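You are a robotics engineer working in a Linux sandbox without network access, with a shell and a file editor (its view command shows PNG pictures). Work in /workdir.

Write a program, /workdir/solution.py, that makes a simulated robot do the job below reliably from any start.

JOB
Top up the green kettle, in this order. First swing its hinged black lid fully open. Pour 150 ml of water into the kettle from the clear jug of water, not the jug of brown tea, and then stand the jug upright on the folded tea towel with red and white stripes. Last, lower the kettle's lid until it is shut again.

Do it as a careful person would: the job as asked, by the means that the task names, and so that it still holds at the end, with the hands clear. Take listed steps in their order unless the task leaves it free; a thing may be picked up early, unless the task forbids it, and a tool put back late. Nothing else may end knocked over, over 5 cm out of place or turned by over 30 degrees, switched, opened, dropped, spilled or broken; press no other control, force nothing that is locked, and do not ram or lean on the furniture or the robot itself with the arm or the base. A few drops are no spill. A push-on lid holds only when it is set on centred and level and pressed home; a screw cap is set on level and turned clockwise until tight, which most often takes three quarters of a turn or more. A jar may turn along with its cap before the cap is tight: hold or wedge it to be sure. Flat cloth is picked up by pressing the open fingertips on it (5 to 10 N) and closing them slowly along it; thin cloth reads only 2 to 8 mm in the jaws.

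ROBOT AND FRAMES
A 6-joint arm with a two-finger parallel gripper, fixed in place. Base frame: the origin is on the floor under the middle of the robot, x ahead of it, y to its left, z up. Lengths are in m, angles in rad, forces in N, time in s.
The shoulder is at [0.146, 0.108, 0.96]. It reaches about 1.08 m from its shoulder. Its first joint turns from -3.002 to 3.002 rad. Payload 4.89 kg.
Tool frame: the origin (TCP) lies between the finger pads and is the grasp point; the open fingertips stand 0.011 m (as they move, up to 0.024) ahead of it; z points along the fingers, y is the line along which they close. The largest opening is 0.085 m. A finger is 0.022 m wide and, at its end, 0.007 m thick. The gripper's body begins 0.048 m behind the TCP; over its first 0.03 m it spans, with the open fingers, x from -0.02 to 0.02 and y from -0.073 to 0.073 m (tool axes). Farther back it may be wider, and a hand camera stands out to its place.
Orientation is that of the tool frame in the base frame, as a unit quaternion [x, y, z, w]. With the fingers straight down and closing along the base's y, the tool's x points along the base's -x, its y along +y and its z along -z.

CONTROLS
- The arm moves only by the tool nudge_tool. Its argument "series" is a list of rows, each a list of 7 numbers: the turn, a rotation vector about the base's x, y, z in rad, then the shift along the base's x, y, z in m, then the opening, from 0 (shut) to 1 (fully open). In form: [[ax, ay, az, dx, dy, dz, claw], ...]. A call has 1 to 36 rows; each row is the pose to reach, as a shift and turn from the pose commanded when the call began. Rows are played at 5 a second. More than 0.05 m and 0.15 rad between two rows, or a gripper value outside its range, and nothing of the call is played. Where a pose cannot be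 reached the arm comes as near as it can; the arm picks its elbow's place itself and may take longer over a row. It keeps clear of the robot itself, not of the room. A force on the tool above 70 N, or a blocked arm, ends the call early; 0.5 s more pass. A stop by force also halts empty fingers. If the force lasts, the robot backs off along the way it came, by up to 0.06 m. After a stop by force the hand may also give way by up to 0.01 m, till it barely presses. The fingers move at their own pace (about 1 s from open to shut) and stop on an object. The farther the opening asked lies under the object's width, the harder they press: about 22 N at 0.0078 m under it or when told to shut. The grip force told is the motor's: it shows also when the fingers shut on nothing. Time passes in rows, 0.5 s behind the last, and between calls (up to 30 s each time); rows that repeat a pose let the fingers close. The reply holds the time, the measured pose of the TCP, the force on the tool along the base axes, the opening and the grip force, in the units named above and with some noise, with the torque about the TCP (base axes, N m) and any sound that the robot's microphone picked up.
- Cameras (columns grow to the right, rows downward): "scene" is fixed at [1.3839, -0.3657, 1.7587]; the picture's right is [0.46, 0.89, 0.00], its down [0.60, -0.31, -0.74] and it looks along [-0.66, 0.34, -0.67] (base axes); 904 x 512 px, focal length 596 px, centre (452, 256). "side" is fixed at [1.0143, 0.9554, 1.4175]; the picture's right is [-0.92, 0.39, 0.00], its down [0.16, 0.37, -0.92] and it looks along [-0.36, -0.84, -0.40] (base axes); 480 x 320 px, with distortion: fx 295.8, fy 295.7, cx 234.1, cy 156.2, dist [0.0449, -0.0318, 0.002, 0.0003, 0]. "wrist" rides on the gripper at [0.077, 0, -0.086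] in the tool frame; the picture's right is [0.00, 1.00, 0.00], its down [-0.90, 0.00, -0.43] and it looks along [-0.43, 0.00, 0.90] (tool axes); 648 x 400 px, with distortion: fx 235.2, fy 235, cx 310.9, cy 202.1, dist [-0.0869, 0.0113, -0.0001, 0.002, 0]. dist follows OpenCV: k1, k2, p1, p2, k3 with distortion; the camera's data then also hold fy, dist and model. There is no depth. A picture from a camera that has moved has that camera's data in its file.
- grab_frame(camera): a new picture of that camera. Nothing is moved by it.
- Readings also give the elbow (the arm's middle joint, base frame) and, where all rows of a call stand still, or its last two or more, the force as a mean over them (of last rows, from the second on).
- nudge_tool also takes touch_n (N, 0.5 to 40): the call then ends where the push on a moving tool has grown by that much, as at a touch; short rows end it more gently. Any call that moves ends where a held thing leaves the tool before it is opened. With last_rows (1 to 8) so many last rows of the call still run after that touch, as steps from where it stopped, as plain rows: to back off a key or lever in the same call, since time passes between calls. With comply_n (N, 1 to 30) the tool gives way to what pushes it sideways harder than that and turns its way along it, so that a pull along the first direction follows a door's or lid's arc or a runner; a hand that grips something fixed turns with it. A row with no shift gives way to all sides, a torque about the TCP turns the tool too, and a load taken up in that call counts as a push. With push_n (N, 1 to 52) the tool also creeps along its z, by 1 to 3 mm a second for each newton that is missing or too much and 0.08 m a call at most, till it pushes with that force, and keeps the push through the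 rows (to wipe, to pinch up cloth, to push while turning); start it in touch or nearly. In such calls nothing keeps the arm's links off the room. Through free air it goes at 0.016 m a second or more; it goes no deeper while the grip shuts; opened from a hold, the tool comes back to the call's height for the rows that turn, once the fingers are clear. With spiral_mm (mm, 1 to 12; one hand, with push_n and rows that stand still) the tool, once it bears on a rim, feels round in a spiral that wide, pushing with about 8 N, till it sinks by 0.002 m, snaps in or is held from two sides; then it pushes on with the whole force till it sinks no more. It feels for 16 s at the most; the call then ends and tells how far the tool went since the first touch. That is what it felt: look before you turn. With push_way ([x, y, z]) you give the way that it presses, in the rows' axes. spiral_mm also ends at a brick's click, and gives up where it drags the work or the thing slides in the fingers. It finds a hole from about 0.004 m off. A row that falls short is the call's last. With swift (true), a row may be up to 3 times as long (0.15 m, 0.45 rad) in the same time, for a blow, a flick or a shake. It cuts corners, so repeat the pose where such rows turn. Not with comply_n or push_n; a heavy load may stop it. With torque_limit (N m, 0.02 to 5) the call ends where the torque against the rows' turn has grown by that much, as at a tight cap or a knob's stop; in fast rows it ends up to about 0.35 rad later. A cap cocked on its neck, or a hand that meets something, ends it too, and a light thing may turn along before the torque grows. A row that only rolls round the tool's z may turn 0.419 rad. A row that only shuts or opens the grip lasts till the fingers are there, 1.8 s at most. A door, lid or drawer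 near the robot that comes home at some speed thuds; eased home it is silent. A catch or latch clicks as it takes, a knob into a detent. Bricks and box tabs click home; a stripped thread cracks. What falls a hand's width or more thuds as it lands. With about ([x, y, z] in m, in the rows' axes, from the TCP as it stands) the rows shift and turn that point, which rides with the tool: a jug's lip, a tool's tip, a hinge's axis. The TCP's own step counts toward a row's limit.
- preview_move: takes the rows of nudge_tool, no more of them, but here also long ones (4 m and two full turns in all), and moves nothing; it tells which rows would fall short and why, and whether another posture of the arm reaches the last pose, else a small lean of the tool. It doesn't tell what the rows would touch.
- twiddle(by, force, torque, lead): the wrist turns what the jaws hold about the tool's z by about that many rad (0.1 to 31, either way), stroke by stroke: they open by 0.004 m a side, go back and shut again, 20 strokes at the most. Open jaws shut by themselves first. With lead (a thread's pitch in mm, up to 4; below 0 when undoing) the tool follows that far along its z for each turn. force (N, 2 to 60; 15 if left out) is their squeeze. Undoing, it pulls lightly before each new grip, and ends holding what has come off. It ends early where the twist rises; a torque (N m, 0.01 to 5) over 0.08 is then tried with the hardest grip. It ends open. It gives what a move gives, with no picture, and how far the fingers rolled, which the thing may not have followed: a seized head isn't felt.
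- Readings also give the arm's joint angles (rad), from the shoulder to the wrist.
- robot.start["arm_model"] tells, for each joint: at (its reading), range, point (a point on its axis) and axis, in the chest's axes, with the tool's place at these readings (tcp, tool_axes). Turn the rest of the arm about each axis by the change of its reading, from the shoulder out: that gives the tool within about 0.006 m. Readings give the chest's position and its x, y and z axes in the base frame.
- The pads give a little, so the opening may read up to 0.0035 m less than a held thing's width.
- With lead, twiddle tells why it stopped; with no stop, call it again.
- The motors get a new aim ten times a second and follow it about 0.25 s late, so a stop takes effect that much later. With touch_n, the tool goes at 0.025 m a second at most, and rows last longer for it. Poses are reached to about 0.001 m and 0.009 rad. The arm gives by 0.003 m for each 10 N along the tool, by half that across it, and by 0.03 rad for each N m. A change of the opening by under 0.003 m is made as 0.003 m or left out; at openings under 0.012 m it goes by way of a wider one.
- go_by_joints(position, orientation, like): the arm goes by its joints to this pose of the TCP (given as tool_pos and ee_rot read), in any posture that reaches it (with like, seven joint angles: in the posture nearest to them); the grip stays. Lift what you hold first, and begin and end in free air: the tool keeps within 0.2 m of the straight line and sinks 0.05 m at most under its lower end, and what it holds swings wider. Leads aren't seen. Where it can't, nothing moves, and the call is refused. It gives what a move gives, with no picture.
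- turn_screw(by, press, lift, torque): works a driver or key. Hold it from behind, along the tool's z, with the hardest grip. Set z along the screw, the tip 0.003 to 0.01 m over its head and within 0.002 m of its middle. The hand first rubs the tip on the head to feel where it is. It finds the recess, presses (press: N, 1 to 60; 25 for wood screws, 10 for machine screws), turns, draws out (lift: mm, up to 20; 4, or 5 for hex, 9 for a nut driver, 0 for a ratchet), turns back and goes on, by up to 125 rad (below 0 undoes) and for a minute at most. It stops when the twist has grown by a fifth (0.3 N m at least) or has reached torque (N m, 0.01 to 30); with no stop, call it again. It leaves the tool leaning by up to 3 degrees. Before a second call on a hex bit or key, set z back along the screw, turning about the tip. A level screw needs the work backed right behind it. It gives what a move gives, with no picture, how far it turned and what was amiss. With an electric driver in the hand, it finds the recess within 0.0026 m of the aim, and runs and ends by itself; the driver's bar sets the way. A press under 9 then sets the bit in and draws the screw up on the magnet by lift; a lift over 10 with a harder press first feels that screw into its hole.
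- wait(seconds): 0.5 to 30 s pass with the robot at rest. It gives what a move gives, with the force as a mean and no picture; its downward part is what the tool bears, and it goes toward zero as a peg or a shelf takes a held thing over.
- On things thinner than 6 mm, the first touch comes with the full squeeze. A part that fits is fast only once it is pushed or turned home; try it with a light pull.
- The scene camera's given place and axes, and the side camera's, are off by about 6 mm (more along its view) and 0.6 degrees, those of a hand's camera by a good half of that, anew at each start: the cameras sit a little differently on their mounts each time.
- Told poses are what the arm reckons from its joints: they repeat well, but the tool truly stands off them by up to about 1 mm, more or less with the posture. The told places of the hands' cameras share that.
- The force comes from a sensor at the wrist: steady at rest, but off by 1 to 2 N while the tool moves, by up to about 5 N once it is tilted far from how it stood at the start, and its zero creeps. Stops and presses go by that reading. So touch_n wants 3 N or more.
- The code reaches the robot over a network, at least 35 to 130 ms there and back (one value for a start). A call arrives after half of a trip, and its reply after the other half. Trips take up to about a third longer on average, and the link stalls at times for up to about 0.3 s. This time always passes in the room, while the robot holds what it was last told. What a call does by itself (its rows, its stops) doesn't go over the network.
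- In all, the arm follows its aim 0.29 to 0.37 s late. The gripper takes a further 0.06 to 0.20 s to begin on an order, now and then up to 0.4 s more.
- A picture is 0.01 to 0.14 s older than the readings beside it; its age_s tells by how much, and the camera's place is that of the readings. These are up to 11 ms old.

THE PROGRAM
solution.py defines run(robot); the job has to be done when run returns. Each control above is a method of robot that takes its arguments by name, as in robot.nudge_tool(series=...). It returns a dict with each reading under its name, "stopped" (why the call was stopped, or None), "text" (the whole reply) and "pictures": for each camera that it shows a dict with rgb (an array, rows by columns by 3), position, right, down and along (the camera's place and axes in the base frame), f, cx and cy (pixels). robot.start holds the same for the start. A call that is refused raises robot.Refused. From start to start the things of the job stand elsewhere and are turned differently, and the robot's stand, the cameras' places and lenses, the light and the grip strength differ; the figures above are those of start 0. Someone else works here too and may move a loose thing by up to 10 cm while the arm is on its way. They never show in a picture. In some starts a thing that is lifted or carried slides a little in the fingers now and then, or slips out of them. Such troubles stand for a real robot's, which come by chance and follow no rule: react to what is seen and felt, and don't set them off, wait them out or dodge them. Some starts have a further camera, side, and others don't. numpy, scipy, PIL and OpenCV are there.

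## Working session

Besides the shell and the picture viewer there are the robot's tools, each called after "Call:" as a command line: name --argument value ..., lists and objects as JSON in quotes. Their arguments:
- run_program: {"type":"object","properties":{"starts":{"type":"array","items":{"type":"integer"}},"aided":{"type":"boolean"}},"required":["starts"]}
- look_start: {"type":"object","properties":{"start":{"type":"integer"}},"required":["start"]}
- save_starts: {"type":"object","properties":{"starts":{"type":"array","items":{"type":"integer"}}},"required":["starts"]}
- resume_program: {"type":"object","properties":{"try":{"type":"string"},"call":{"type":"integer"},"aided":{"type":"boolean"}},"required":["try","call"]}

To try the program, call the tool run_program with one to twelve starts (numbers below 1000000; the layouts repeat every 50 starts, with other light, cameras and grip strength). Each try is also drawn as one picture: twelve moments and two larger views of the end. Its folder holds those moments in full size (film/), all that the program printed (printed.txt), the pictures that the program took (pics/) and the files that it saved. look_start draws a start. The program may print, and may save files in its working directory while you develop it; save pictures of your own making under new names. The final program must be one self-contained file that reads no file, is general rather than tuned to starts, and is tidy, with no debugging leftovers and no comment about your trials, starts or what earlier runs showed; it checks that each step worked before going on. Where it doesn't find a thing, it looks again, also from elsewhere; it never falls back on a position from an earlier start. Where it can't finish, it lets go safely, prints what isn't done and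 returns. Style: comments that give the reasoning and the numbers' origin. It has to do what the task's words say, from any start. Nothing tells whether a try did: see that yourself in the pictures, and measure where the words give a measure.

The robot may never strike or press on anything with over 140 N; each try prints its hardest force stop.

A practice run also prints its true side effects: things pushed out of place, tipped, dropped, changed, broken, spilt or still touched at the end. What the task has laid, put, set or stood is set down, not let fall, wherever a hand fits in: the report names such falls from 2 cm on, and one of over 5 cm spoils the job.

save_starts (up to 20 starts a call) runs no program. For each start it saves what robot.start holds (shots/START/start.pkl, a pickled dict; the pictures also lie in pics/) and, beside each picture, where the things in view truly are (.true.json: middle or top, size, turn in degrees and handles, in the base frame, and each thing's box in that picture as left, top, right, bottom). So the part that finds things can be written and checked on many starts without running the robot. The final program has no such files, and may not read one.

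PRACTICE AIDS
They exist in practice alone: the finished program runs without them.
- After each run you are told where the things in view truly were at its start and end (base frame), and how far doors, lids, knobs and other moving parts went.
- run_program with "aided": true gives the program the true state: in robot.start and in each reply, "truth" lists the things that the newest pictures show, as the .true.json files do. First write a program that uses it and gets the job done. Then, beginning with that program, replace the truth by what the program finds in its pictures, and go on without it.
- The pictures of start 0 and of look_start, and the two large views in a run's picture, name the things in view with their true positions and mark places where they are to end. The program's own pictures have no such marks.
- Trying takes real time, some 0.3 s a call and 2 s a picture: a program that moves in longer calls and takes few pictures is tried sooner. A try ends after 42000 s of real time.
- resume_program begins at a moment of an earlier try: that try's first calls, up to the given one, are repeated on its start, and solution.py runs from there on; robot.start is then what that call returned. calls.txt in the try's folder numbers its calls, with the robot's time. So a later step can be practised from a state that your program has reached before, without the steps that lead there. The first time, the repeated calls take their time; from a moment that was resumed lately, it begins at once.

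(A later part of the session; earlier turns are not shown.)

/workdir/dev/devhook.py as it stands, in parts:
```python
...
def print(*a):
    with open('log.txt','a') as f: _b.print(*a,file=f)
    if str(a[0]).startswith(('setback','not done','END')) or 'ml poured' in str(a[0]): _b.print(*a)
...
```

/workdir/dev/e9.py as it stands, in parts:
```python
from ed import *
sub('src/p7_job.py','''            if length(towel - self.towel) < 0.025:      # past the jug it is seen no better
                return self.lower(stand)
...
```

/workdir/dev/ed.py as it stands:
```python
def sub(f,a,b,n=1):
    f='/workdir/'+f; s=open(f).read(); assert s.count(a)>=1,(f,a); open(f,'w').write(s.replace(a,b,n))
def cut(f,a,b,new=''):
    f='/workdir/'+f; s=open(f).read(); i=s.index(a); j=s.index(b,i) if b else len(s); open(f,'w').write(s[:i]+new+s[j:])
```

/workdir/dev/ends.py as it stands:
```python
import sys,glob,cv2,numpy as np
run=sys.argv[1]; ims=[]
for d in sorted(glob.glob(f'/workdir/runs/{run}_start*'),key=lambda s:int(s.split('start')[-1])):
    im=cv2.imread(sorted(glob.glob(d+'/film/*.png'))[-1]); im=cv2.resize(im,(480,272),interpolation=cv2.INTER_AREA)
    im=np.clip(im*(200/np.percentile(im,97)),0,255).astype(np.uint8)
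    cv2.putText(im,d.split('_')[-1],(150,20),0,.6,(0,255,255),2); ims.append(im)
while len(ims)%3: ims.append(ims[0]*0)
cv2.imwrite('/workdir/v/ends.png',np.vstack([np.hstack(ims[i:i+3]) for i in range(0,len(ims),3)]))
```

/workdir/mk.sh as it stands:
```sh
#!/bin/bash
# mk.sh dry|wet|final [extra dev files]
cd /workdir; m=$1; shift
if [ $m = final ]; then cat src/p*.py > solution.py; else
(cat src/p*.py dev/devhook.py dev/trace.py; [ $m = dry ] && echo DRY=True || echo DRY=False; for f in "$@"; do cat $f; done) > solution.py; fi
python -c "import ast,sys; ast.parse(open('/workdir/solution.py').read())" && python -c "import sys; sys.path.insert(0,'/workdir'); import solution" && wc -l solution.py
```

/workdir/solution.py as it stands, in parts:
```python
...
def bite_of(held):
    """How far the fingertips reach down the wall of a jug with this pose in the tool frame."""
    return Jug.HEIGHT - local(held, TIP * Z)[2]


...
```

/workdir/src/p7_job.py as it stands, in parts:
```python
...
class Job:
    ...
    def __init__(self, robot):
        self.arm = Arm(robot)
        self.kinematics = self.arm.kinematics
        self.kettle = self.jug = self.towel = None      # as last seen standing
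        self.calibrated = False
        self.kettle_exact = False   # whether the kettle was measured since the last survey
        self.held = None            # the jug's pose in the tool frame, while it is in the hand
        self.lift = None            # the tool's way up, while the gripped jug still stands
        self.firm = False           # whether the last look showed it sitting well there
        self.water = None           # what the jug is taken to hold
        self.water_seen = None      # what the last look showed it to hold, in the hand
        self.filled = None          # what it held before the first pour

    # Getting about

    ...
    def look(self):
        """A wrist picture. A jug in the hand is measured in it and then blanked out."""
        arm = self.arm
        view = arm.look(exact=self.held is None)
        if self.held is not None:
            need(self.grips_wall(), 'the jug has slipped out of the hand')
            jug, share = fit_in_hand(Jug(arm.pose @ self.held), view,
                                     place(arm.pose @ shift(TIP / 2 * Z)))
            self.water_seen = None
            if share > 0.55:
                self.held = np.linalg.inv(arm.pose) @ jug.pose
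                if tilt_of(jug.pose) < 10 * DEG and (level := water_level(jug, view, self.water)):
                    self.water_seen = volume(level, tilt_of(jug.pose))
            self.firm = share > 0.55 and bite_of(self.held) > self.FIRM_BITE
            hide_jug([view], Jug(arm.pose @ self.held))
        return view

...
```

```bash
cd /workdir/dev && cat > e13.py <<'E'
from ed import *
sub('src/p7_job.py','''            self.water_seen = None
            if share > 0.55:
                self.held = np.linalg.inv(arm.pose) @ jug.pose
''','''            self.water_seen, self.firm = None, False
            if share > 0.6:     # a right fit gets about 0.8, and one that is 2 cm off under 0.6
                self.held = np.linalg.inv(arm.pose) @ jug.pose
                self.firm = bite_of(self.held) > self.FIRM_BITE
''')
sub('src/p7_job.py','''            self.firm = share > 0.55 and bite_of(self.held) > self.FIRM_BITE
''','')
E
python e13.py; cd ..; ./mk.sh final; awk 'length>100' solution.py; grep -n "environ" solution.py; sed -n '/^def fit_in_hand/,/^def water_level/p;/def find_edges/,/def votes/p' solution.py; cp solution.py solution_040.py; rm -rf src_bak_040; cp -r src src_bak_040
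python -c "
import random; random.seed(5); print([random.randrange(100,19999)*50+l for l in range(50)])"
```

```text
1696 solution.py
    def find_edges(self, view, tangents, looks, reach):
        across = np.arange(-reach - 3, reach + 3.1, 0.5)
        lines = self.pixels[:, None] + across[:, None] * self.normals[:, None]
        beside = np.array([-2, -0.7, 0.7, 2])[:, None, None, None] * tangents[:, None]
        colour = sample(view.rgb, lines + beside).mean(0)       # the mean tames the grain
        step = colour[:, 3:-7] - colour[:, 7:-3]
        middle = colour[:, 5:-5]
        line = np.minimum(middle - colour[:, :-10], middle - colour[:, 10:])[..., 1]
        either, inward = length(step) / 3 ** 0.5, step.mean(-1)
        behind = np.min([sample(view.rgb, self.pixels + out * self.normals) for out in (8, 16)], 0)
        pale = np.where(behind.mean(1, keepdims=True) > 0.55, either, inward)
        response = np.choose(looks[:, None], [either, inward, pale, line / 2])
        before, here, after = response[:, :-2], response[:, 1:-1], response[:, 2:]
        peak = (here > before) & (here >= after) & (here > 0)
        peak &= sample(view.free, lines[:, 6:-6]) > 0.99
        between = 0.25 * (after - before) / np.maximum(2 * here - before - after, 1e-9)
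        return (across[6:-6] + np.where(peak, between, 0),
                peak * here ** 2 / (here ** 2 + self.FAINT ** 2))

    def votes(self, spread, expected=0.0):
def fit_in_hand(jug, view, pinch):
    """The jug as it hangs from this point of its wall, where it may have slid down or swivelled,
    and how well the picture bears that out. The clear jug has too many edges for `fit` to find
    the right ones from afar, so many slips are tried at random, and again around the best."""
    parts = ('rim', 'flank', 'foot')
    on_jug = local(jug.pose, pinch)
    pivot = moved(jug.pose, pinch - place(jug.pose)) @ turn(Z, azimuth(on_jug))
    # However it has slid, its wall lies between the pads, which leaves little play across it.
    # The flat inner pad bears on its edges, so the pinch comes out at the wall's inner face.
    off_wall = length(on_jug[:2]) - (Jug.radius(on_jug[2]) - Jug.WALL)
    jug = replace(jug, pose=moved(jug.pose, off_wall * pivot[:3, 0]))
    play = [0.001, 0.003, 0.003, 0.03, 0.02, 0, 0]
    match, random = Match(jug, view, 1, parts), np.random.default_rng(0)
    scatter = np.array([0.001, 0.003, 0.008, 0.1, 0.07, 0.08])
    slips = np.array([[0, 0, -0.008, 0, 0, 0]])
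    for scale, width in [(1, 5), (0.45, 4), (0.25, 3), (0.12, 2)]:
        slips = np.resize(slips, (2500, 6)) + scale * scatter * random.normal(size=(2500, 6))
        poses = pivot @ turn(slips[:, 3:]) @ shift(slips[:, :3]) @ np.linalg.inv(pivot) @ jug.pose
        pixels = view.project(apply(poses, match.points))
        step = length(sample(view.rgb, pixels + width * match.normals)
                      - sample(view.rgb, pixels - width * match.normals))
        score = np.where(sample(view.free, pixels) > 0.99, step / (step + 0.06), 0.4).mean(1)
        best = np.argsort(-score)[:100]
        slips = slips[best]
    fits = [fit(replace(jug, pose=pose), [view], play, (7, 4, 3), parts + ('inner rim',),
                pivot=pivot) for pose in [jug.pose, *poses[best[:50:10]]]]
    shares = [support(fitted, [view], parts)[0] for fitted in fits]
    chosen = 0 if shares[0] > max(shares) - 0.04 else np.argmax(shares)
    # The round outline says nothing about a turn about its axis, so the handle stays where it was.
    pose = fits[chosen].pose
    twist = turn_between(jug.pose, pose) @ pose[:3, 2]
    return replace(jug, pose=pose @ turn(Z, -twist)), shares[chosen]


def water_level(jug, view, expected=None):
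[423500, 592401, 873402, 52503, 767854, 413005, 89956, 261957, 190458, 614109, 773510, 408961, 628812, 895863, 172064, 945315, 413516, 26467, 360068, 673719, 462920, 303321, 643072, 266473, 122874, 232375, 733826, 212577, 221678, 7929, 13730, 348181, 358032, 276733, 277784, 478985, 518886, 330887, 888488, 340539, 302640, 327591, 632892, 494543, 40344, 596795, 684796, 276947, 243748, 437249]
```

Call:
run_program --starts '[423500,592401,873402,52503,767854,413005,89956,261957,190458,614109,773510,408961]'

```text
start 423500: the program ran to its end; ended at 230 s after 161 calls; force stops 0; side effects: none; picture: runs/042_start423500/film.png
truly, at the start (base frame, m): kettle lid middle [0.805, -0.376, 1.071], turned to -0.0 degrees (shut 0.0, open 95.0); water jug middle [0.88, 0.2, 0.935], turned -38.0 degrees; kettle middle [0.787, -0.355, 0.967], turned 129.0 degrees; folded tea towel middle [0.814, 0.425, 0.878], turned 149.0 degrees
truly, at the end (base frame, m): kettle lid middle [0.804, -0.373, 1.071], turned to -0.0 degrees (shut 0.0, open 95.0); water jug middle [0.841, 0.427, 0.952], turned -3.0 degrees; kettle middle [0.787, -0.353, 0.967], turned 130.0 degrees; folded tea towel middle [0.814, 0.425, 0.878], turned 149.0 degrees
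truly, parts that move: kettle lid turns from 0 (shut) to 95 (open) degrees: -0 at the start, -0 to 94.5 on the way, -0 at the end; kettle hundred degree key slides from 0 (shut) to 3 (open) mm: -0 at the start, -0 to -0 on the way, -0 at the end; kettle eighty five degree key slides from 0 (shut) to 3 (open) mm: -0 at the start, -0 to -0 on the way, -0 at the end; kettle forty five degree key slides from 0 (shut) to 3 (open) mm: -0 at the start, -0 to -0 on the way, -0 at the end
done: opening the kettle's lid
144 ml poured
done: pouring 150 ml
done: standing the jug on the towel
done: shutting the lid

start 592401: the program ran to its end; ended at 278 s after 223 calls; force stops 0; side effects: none; picture: runs/042_start592401/film.png
truly, at the start (base frame, m): kettle lid middle [0.675, -0.239, 1.071], turned to -0.0 degrees (shut 0.0, open 95.0); water jug middle [0.745, 0.03, 0.935], turned 13.0 degrees; kettle middle [0.7, -0.248, 0.967], turned -21.0 degrees; folded tea towel middle [0.734, 0.257, 0.878], turned -14.0 degrees
truly, at the end (base frame, m): kettle lid middle [0.674, -0.239, 1.071], turned to -0.0 degrees (shut 0.0, open 95.0); water jug middle [0.751, 0.275, 0.952], turned 59.0 degrees; kettle middle [0.7, -0.248, 0.967], turned -20.0 degrees; folded tea towel middle [0.734, 0.257, 0.878], turned -14.0 degrees
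truly, parts that move: kettle lid turns from 0 (shut) to 95 (open) degrees: -0 at the start, -0 to 95 on the way, -0 at the end; kettle hundred degree key slides from 0 (shut) to 3 (open) mm: -0 at the start, -0 to -0 on the way, -0 at the end; kettle eighty five degree key slides from 0 (shut) to 3 (open) mm: -0 at the start, -0 to -0 on the way, -0 at the end; kettle forty five degree key slides from 0 (shut) to 3 (open) mm: -0 at the start, -0 to -0 on the way, -0 at the end
done: opening the kettle's lid
148 ml poured
done: pouring 150 ml
done: standing the jug on the towel
done: shutting the lid

start 873402: the program ran to its end; ended at 222 s after 168 calls; force stops 0; side effects: none; picture: runs/042_start873402/film.png
truly, at the start (base frame, m): kettle lid middle [0.877, -0.025, 1.071], turned to -0.0 degrees (shut 0.0, open 95.0); water jug middle [0.898, 0.161, 0.935], turned 19.0 degrees; kettle middle [0.85, -0.025, 0.967], turned -179.0 degrees; folded tea towel middle [0.891, 0.365, 0.878], turned 19.0 degrees
truly, at the end (base frame, m): kettle lid middle [0.878, -0.025, 1.071], turned to -0.0 degrees (shut 0.0, open 95.0); water jug middle [0.863, 0.376, 0.952], turned 133.0 degrees; kettle middle [0.851, -0.025, 0.967], turned -179.0 degrees; folded tea towel middle [0.891, 0.365, 0.878], turned 19.0 degrees
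truly, parts that move: kettle lid turns from 0 (shut) to 95 (open) degrees: -0 at the start, -0 to 95 on the way, -0 at the end
done: opening the kettle's lid
144 ml poured
done: pouring 150 ml
done: standing the jug on the towel
done: shutting the lid

start 52503: the program ran to its end; ended at 226 s after 163 calls; force stops 0; side effects: none; picture: runs/042_start52503/film.png
truly, at the start (base frame, m): kettle lid middle [0.73, -0.209, 1.071], turned to -0.0 degrees (shut 0.0, open 95.0); water jug middle [0.813, 0.135, 0.935], turned -90.0 degrees; kettle middle [0.725, -0.236, 0.967], turned -101.0 degrees; folded tea towel middle [0.759, 0.546, 0.878], turned 39.0 degrees
truly, at the end (base frame, m): kettle lid middle [0.73, -0.212, 1.071], turned to -0.0 degrees (shut 0.0, open 95.0); water jug middle [0.762, 0.522, 0.952], turned -50.0 degrees; kettle middle [0.726, -0.239, 0.967], turned -100.0 degrees; folded tea towel middle [0.759, 0.546, 0.878], turned 39.0 degrees
truly, parts that move: kettle lid turns from 0 (shut) to 95 (open) degrees: -0 at the start, -0 to 95 on the way, -0 at the end; kettle hundred degree key slides from 0 (shut) to 3 (open) mm: -0 at the start, -0 to -0 on the way, -0 at the end; kettle eighty five degree key slides from 0 (shut) to 3 (open) mm: -0 at the start, -0 to -0 on the way, -0 at the end; kettle forty five degree key slides from 0 (shut) to 3 (open) mm: -0 at the start, -0 to -0 on the way, -0 at the end; peninsula top drawer slides from 0 (shut) to 450 (open) mm: 0 at the start, 0 to 0 on the way, 0 at the end
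done: opening the kettle's lid
144 ml poured
done: pouring 150 ml
done: standing the jug on the towel
done: shutting the lid

start 767854: the program ran to its end; ended at 214 s after 169 calls; force stops 0; side effects: none; picture: runs/042_start767854/film.png
truly, at the start (base frame, m): kettle lid middle [0.756, -0.174, 1.071], turned to -0.0 degrees (shut 0.0, open 95.0); water jug middle [0.726, 0.084, 0.935], turned -154.0 degrees; kettle middle [0.732, -0.16, 0.967], turned 150.0 degrees; folded tea towel middle [0.807, 0.449, 0.878], turned 147.0 degrees
truly, at the end (base frame, m): kettle lid middle [0.754, -0.173, 1.071], turned to -0.0 degrees (shut 0.0, open 95.0); water jug middle [0.793, 0.428, 0.952], turned -128.0 degrees; kettle middle [0.731, -0.16, 0.967], turned 150.0 degrees; folded tea towel middle [0.807, 0.449, 0.878], turned 147.0 degrees
truly, parts that move: kettle lid turns from 0 (shut) to 95 (open) degrees: -0 at the start, -0 to 95 on the way, -0 at the end; kettle eighty five degree key slides from 0 (shut) to 3 (open) mm: -0 at the start, -0 to -0 on the way, -0 at the end; kettle hundred degree key slides from 0 (shut) to 3 (open) mm: -0 at the start, -0 to -0 on the way, -0 at the end; kettle forty five degree key slides from 0 (shut) to 3 (open) mm: -0 at the start, -0 to -0 on the way, -0 at the end; peninsula top drawer slides from 0 (shut) to 450 (open) mm: 0 at the start, 0 to 0 on the way, 0 at the end
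done: opening the kettle's lid
152 ml poured
done: pouring 150 ml
done: standing the jug on the towel
done: shutting the lid

start 413005: the program ran to its end; ended at 279 s after 217 calls; force stops 0; side effects: none; picture: runs/042_start413005/film.png
truly, at the start (base frame, m): kettle lid middle [0.713, -0.142, 1.071], turned to -0.0 degrees (shut 0.0, open 95.0); water jug middle [0.822, 0.083, 0.935], turned 59.0 degrees; kettle middle [0.738, -0.152, 0.967], turned -22.0 degrees; folded tea towel middle [0.823, 0.486, 0.878], turned 170.0 degrees
truly, at the end (base frame, m): kettle lid middle [0.713, -0.142, 1.071], turned to -0.0 degrees (shut 0.0, open 95.0); water jug middle [0.797, 0.484, 0.952], turned 168.0 degrees; kettle middle [0.739, -0.151, 0.967], turned -19.0 degrees; folded tea towel middle [0.823, 0.486, 0.878], turned 170.0 degrees
truly, parts that move: kettle lid turns from 0 (shut) to 95 (open) degrees: -0 at the start, -0 to 95 on the way, -0 at the end; kettle eighty five degree key slides from 0 (shut) to 3 (open) mm: -0 at the start, -0 to -0 on the way, -0 at the end; kettle hundred degree key slides from 0 (shut) to 3 (open) mm: -0 at the start, -0 to -0 on the way, -0 at the end; kettle forty five degree key slides from 0 (shut) to 3 (open) mm: -0 at the start, -0 to -0 on the way, -0 at the end; peninsula top drawer slides from 0 (shut) to 450 (open) mm: 0 at the start, 0 to 0 on the way, 0 at the end
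done: opening the kettle's lid
151 ml poured
done: pouring 150 ml
done: standing the jug on the towel
done: shutting the lid

start 89956: the program ran to its end; ended at 222 s after 164 calls; force stops 0; side effects: none; picture: runs/042_start89956/film.png
truly, at the start (base frame, m): kettle lid middle [0.739, -0.26, 1.071], turned to -0.0 degrees (shut 0.0, open 95.0); water jug middle [0.726, 0.052, 0.935], turned -97.0 degrees; kettle middle [0.737, -0.287, 0.967], turned -94.0 degrees; folded tea towel middle [0.778, 0.439, 0.878], turned -114.0 degrees
truly, at the end (base frame, m): kettle lid middle [0.739, -0.261, 1.071], turned to -0.0 degrees (shut 0.0, open 95.0); water jug middle [0.781, 0.415, 0.952], turned -81.0 degrees; kettle middle [0.738, -0.288, 0.967], turned -94.0 degrees; folded tea towel middle [0.778, 0.439, 0.878], turned -114.0 degrees
truly, parts that move: kettle lid turns from 0 (shut) to 95 (open) degrees: -0 at the start, -0 to 95 on the way, -0 at the end; kettle hundred degree key slides from 0 (shut) to 3 (open) mm: -0 at the start, -0 to -0 on the way, -0 at the end; kettle eighty five degree key slides from 0 (shut) to 3 (open) mm: -0 at the start, -0 to -0 on the way, -0 at the end; kettle forty five degree key slides from 0 (shut) to 3 (open) mm: -0 at the start, -0 to -0 on the way, -0 at the end; peninsula top drawer slides from 0 (shut) to 450 (open) mm: 0 at the start, 0 to 0 on the way, 0 at the end
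done: opening the kettle's lid
147 ml poured
done: pouring 150 ml
done: standing the jug on the towel
done: shutting the lid

start 261957: the program ran to its end; ended at 259 s after 197 calls; force stops 0; side effects: none; picture: runs/042_start261957/film.png
truly, at the start (base frame, m): kettle lid middle [0.66, -0.276, 1.071], turned to -0.0 degrees (shut 0.0, open 95.0); water jug middle [0.654, -0.045, 0.935], turned 99.0 degrees; kettle middle [0.681, -0.259, 0.967], turned 39.0 degrees; folded tea towel middle [0.854, 0.3, 0.878], turned -160.0 degrees
truly, at the end (base frame, m): kettle lid middle [0.67, -0.27, 1.071], turned to 0.0 degrees (shut 0.0, open 95.0); water jug middle [0.835, 0.31, 0.952], turned 132.0 degrees; kettle middle [0.69, -0.252, 0.967], turned 41.0 degrees; folded tea towel middle [0.855, 0.3, 0.878], turned -159.0 degrees
truly, parts that move: kettle lid turns from 0 (shut) to 95 (open) degrees: -0 at the start, -0 to 95 on the way, 0 at the end; kettle hundred degree key slides from 0 (shut) to 3 (open) mm: -0 at the start, -0 to -0 on the way, -0 at the end; kettle eighty five degree key slides from 0 (shut) to 3 (open) mm: -0 at the start, -0 to -0 on the way, -0 at the end; kettle forty five degree key slides from 0 (shut) to 3 (open) mm: -0 at the start, -0 to -0 on the way, -0 at the end
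done: opening the kettle's lid
156 ml poured
done: pouring 150 ml
done: standing the jug on the towel
done: shutting the lid

start 190458: the program ran to its end; ended at 264 s after 218 calls; force stops 0; side effects: none; picture: runs/042_start190458/film.png
truly, at the start (base frame, m): kettle lid middle [0.729, -0.131, 1.071], turned to -0.0 degrees (shut 0.0, open 95.0); water jug middle [0.759, 0.036, 0.935], turned 140.0 degrees; kettle middle [0.756, -0.132, 0.967], turned -1.0 degrees; folded tea towel middle [0.731, 0.275, 0.878], turned 31.0 degrees
truly, at the end (base frame, m): kettle lid middle [0.73, -0.131, 1.071], turned to 0.0 degrees (shut 0.0, open 95.0); water jug middle [0.714, 0.256, 0.952], turned -139.0 degrees; kettle middle [0.757, -0.131, 0.967], turned 1.0 degrees; folded tea towel middle [0.731, 0.275, 0.878], turned 31.0 degrees
truly, parts that move: kettle lid turns from 0 (shut) to 95 (open) degrees: -0 at the start, -0 to 95 on the way, 0 at the end; kettle eighty five degree key slides from 0 (shut) to 3 (open) mm: -0 at the start, -0 to -0 on the way, -0 at the end
done: opening the kettle's lid
142 ml poured
done: pouring 150 ml
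done: standing the jug on the towel
done: shutting the lid

start 614109: the program ran to its end; ended at 212 s after 157 calls; force stops 0; side effects: none; picture: runs/042_start614109/film.png
truly, at the start (base frame, m): kettle lid middle [0.683, -0.297, 1.071], turned to -0.0 degrees (shut 0.0, open 95.0); water jug middle [0.792, 0.218, 0.935], turned -167.0 degrees; kettle middle [0.686, -0.324, 0.967], turned -83.0 degrees; folded tea towel middle [0.764, 0.472, 0.878], turned -148.0 degrees
truly, at the end (base frame, m): kettle lid middle [0.682, -0.297, 1.071], turned to -0.0 degrees (shut 0.0, open 95.0); water jug middle [0.744, 0.442, 0.952], turned -123.0 degrees; kettle middle [0.686, -0.324, 0.967], turned -81.0 degrees; folded tea towel middle [0.764, 0.472, 0.878], turned -148.0 degrees
truly, parts that move: kettle lid turns from 0 (shut) to 95 (open) degrees: -0 at the start, -0 to 95 on the way, -0 at the end; kettle eighty five degree key slides from 0 (shut) to 3 (open) mm: -0 at the start, -0 to -0 on the way, -0 at the end; kettle hundred degree key slides from 0 (shut) to 3 (open) mm: -0 at the start, -0 to -0 on the way, -0 at the end; kettle forty five degree key slides from 0 (shut) to 3 (open) mm: -0 at the start, -0 to -0 on the way, -0 at the end
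done: opening the kettle's lid
148 ml poured
done: pouring 150 ml
done: standing the jug on the towel
done: shutting the lid

start 773510: the program ran to its end; ended at 216 s after 163 calls; force stops 0; side effects: none; picture: runs/042_start773510/film.png
truly, at the start (base frame, m): kettle lid middle [0.767, -0.264, 1.071], turned to -0.0 degrees (shut 0.0, open 95.0); water jug middle [0.695, -0.002, 0.935], turned -78.0 degrees; kettle middle [0.771, -0.237, 0.967], turned 82.0 degrees; folded tea towel middle [0.762, 0.214, 0.878], turned -48.0 degrees
truly, at the end (base frame, m): kettle lid middle [0.766, -0.263, 1.071], turned to -0.0 degrees (shut 0.0, open 95.0); water jug middle [0.742, 0.214, 0.952], turned 180.0 degrees; kettle middle [0.77, -0.236, 0.967], turned 83.0 degrees; folded tea towel middle [0.762, 0.214, 0.878], turned -48.0 degrees
truly, parts that move: kettle lid turns from 0 (shut) to 95 (open) degrees: -0 at the start, -0 to 95 on the way, -0 at the end; kettle hundred degree key slides from 0 (shut) to 3 (open) mm: -0 at the start, -0 to -0 on the way, -0 at the end; kettle eighty five degree key slides from 0 (shut) to 3 (open) mm: -0 at the start, -0 to -0 on the way, -0 at the end; kettle forty five degree key slides from 0 (shut) to 3 (open) mm: -0 at the start, -0 to -0 on the way, -0 at the end
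done: opening the kettle's lid
151 ml poured
done: pouring 150 ml
done: standing the jug on the towel
done: shutting the lid

start 408961: the program ran to its end; ended at 285 s after 225 calls; force stops 0; side effects: none; picture: runs/042_start408961/film.png
truly, at the start (base frame, m): kettle lid middle [0.736, -0.3, 1.071], turned to -0.0 degrees (shut 0.0, open 95.0); water jug middle [0.79, -0.022, 0.935], turned -164.0 degrees; kettle middle [0.744, -0.326, 0.967], turned -72.0 degrees; folded tea towel middle [0.767, 0.526, 0.878], turned -16.0 degrees
truly, at the end (base frame, m): kettle lid middle [0.735, -0.301, 1.071], turned to -0.0 degrees (shut 0.0, open 95.0); water jug middle [0.772, 0.508, 0.952], turned -84.0 degrees; kettle middle [0.744, -0.326, 0.967], turned -70.0 degrees; folded tea towel middle [0.767, 0.526, 0.878], turned -16.0 degrees
truly, parts that move: kettle lid turns from 0 (shut) to 95 (open) degrees: -0 at the start, -0 to 95 on the way, -0 at the end; kettle hundred degree key slides from 0 (shut) to 3 (open) mm: -0 at the start, -0 to -0 on the way, -0 at the end; kettle eighty five degree key slides from 0 (shut) to 3 (open) mm: -0 at the start, -0 to -0 on the way, -0 at the end; kettle forty five degree key slides from 0 (shut) to 3 (open) mm: -0 at the start, -0 to -0 on the way, -0 at the end
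done: opening the kettle's lid
146 ml poured
done: pouring 150 ml
done: standing the jug on the towel
done: shutting the lid
```

```bash
cd /workdir && python dev/ends.py 042 && cd dev && python audit2.py 042
```

```text
52503  [446. 446.] [294. 294.] diff 152 144 093:86%45/0°438 097:90%45/1°439 101:92%44/1°438 104:85%43/2° 108:91%42/2°294 109:91%42/2°295 114:87%33/2°293
89956  [439. 438.] [290. 289.] diff 149 147 093:90%46/0°434 097:87%46/1°431 101:87%46/1°435 104:87%46/1° 110:88%46/1°287 111:86%46/1°286 115:82%46/1°285
190458  [337. 333.] [191. 182.] diff 148 142 131:82%52/0°326 133:87%52/1°328 137:81%52/1°328 139:82%52/1° 143:82%52/0°184 144:82%52/0°182 148:75%52/1°174
261957  [434. 432.] [279. 279.] diff 154 156 136:89%46/0°427 138:88%46/1°426 142:70%46/1°424 145:81%46/0° 149:70%46/1°275 150:69%46/1°277 154:81%46/1°270
408961  [461. 461.] [319. 317.] diff 143 146 124:84%43/0°459 128:81%43/0°457 132:87%43/0°455 136:83%43/0° 140:84%43/0°313 141:83%43/0°312 145:81%41/0°311
413005  [430. 429.] [274. 279.] diff 153 151 128:89%47/0°425 132:90%47/0°425 136:88%47/0°425 138:87%47/0° 142:89%47/0°275 143:88%47/0°274 147:80%47/0°267
423500  [469. 470.] [317. 318.] diff 152 144 091:93%37/1°460 095:84%37/1°462 099:87%36/2°463 101:86%36/2° 105:83%36/2°321 106:83%36/2°324 110:91%37/1°320
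592401  [346. 345.] [199. 191.] diff 151 148 128:92%52/0°340 131:94%52/0°340 135:90%52/0°338 137:93%52/0° 141:90%52/0°193 142:90%52/0°191 146:84%52/0°191
614109  [415. 418.] [259. 265.] diff 155 148 089:78%50/0°411 093:84%48/1°411 097:86%48/1°412 101:87%46/1° 105:85%46/2°263 106:83%46/2°261 110:79%45/2°260
767854  [452. 453.] [300. 305.] diff 150 152 099:81%43/0°446 103:82%43/1°578 107:79%43/1°445 110:82%43/1° 114:82%43/1°296 115:82%43/1°297 119:77%43/1°296
773510  [428. 426.] [292. 291.] diff 136 151 093:90%48/0°423 096:89%48/1°422 100:82%44/2°420 103:89%43/1° 107:83%44/1°272 108:81%44/1°276 112:84%40/2°288
873402  [444. 443.] [289. 292.] diff 152 144 095:90%45/1°435 097:86%45/1°437 101:83%44/1°437 103:83%44/1° 107:84%45/0°291 108:83%45/0°291 113:84%45/0°292
```

View /workdir/v/ends.png

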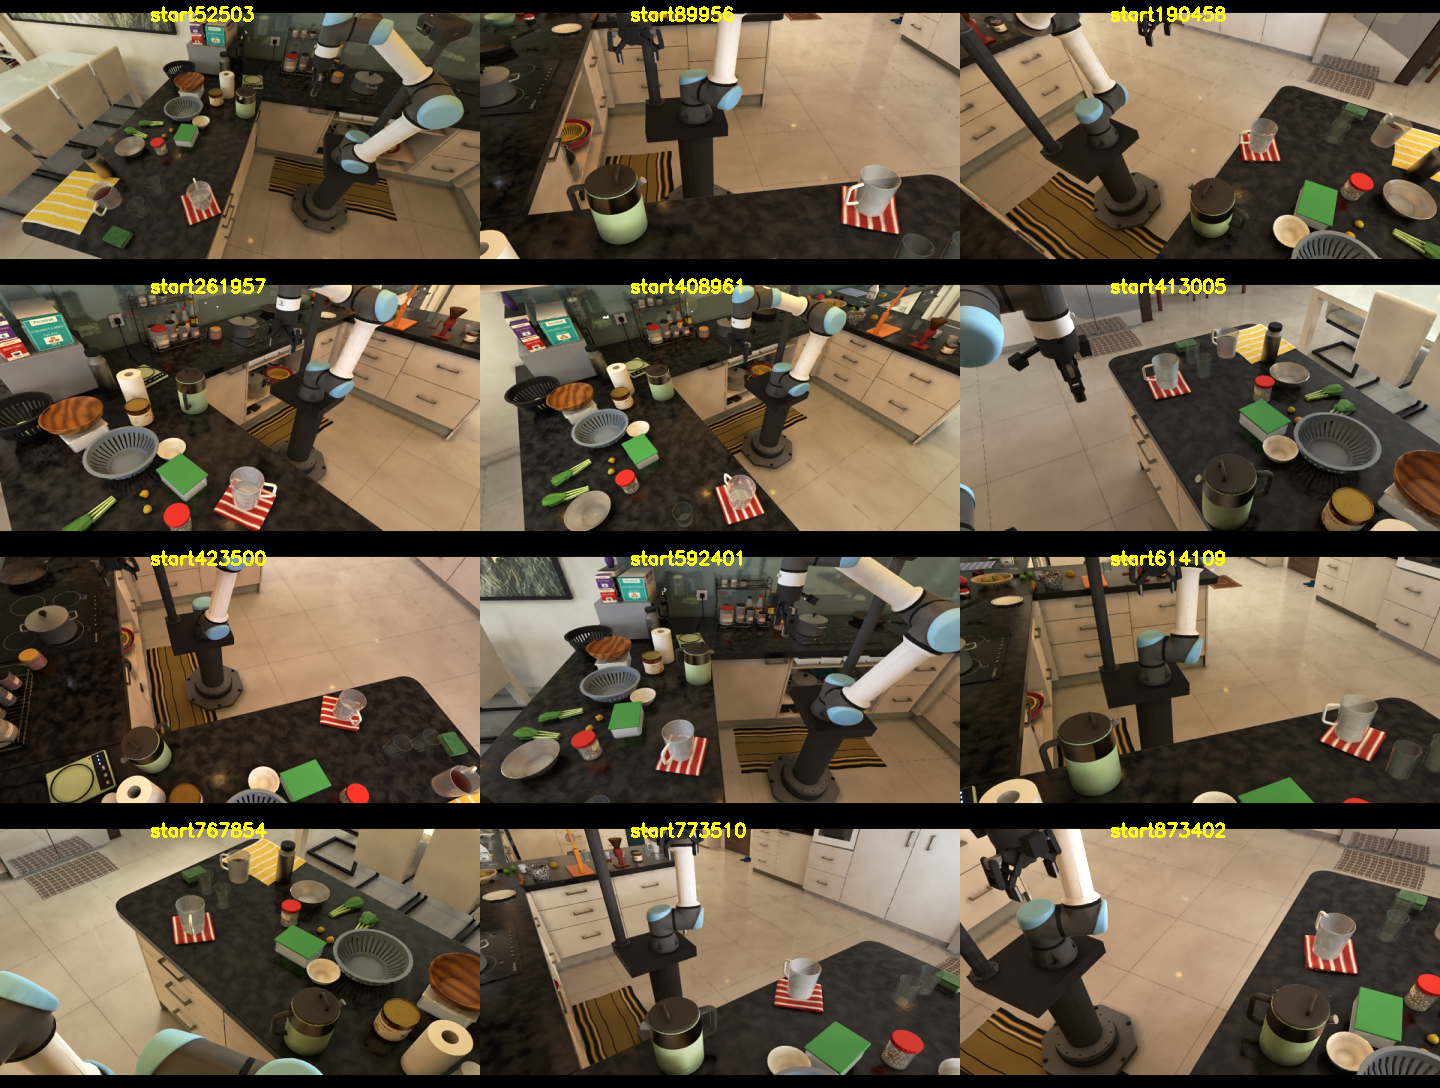

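View /workdir/runs/042_start261957/film.png

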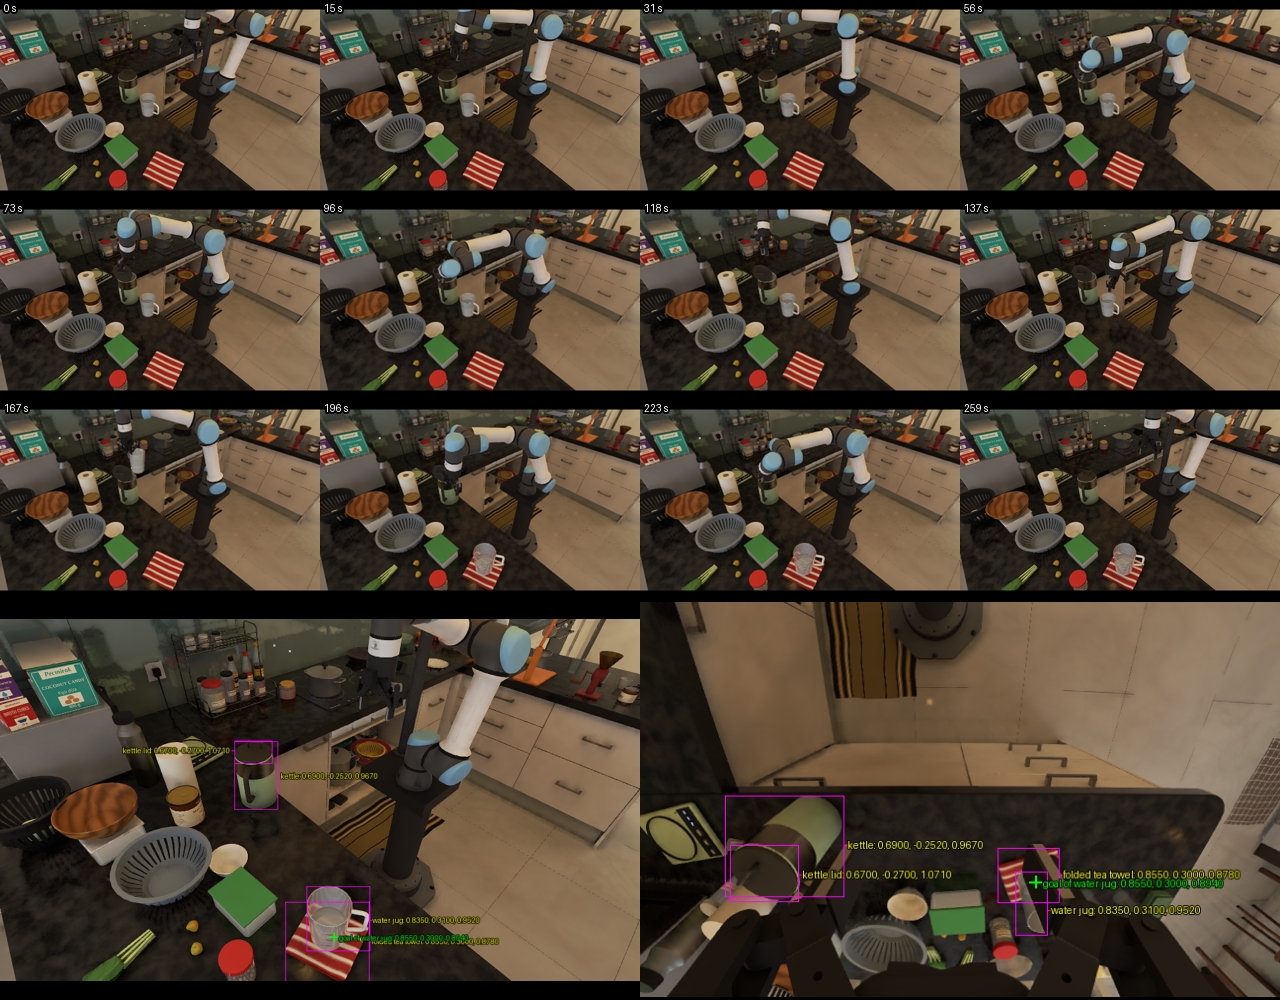

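```bash
cd /workdir/dev && OFF=1 python show2.py 042_start773510:96,100,103,107,108,112
```

```text
773510  [428. 426.] [292. 291.] diff 136 151 093:90%48/0°423<-1.9,0.0> 096:89%48/1°422<-1.7,0.7> 100:82%44/2°420<-1.2,1.4> 103:89%43/1°<-1.9,0.6> 107:83%44/1°272<-1.5,1.3> 108:81%44/1°276<-1.5,1.2> 112:84%40/2°288<-1.8,0.8>
```

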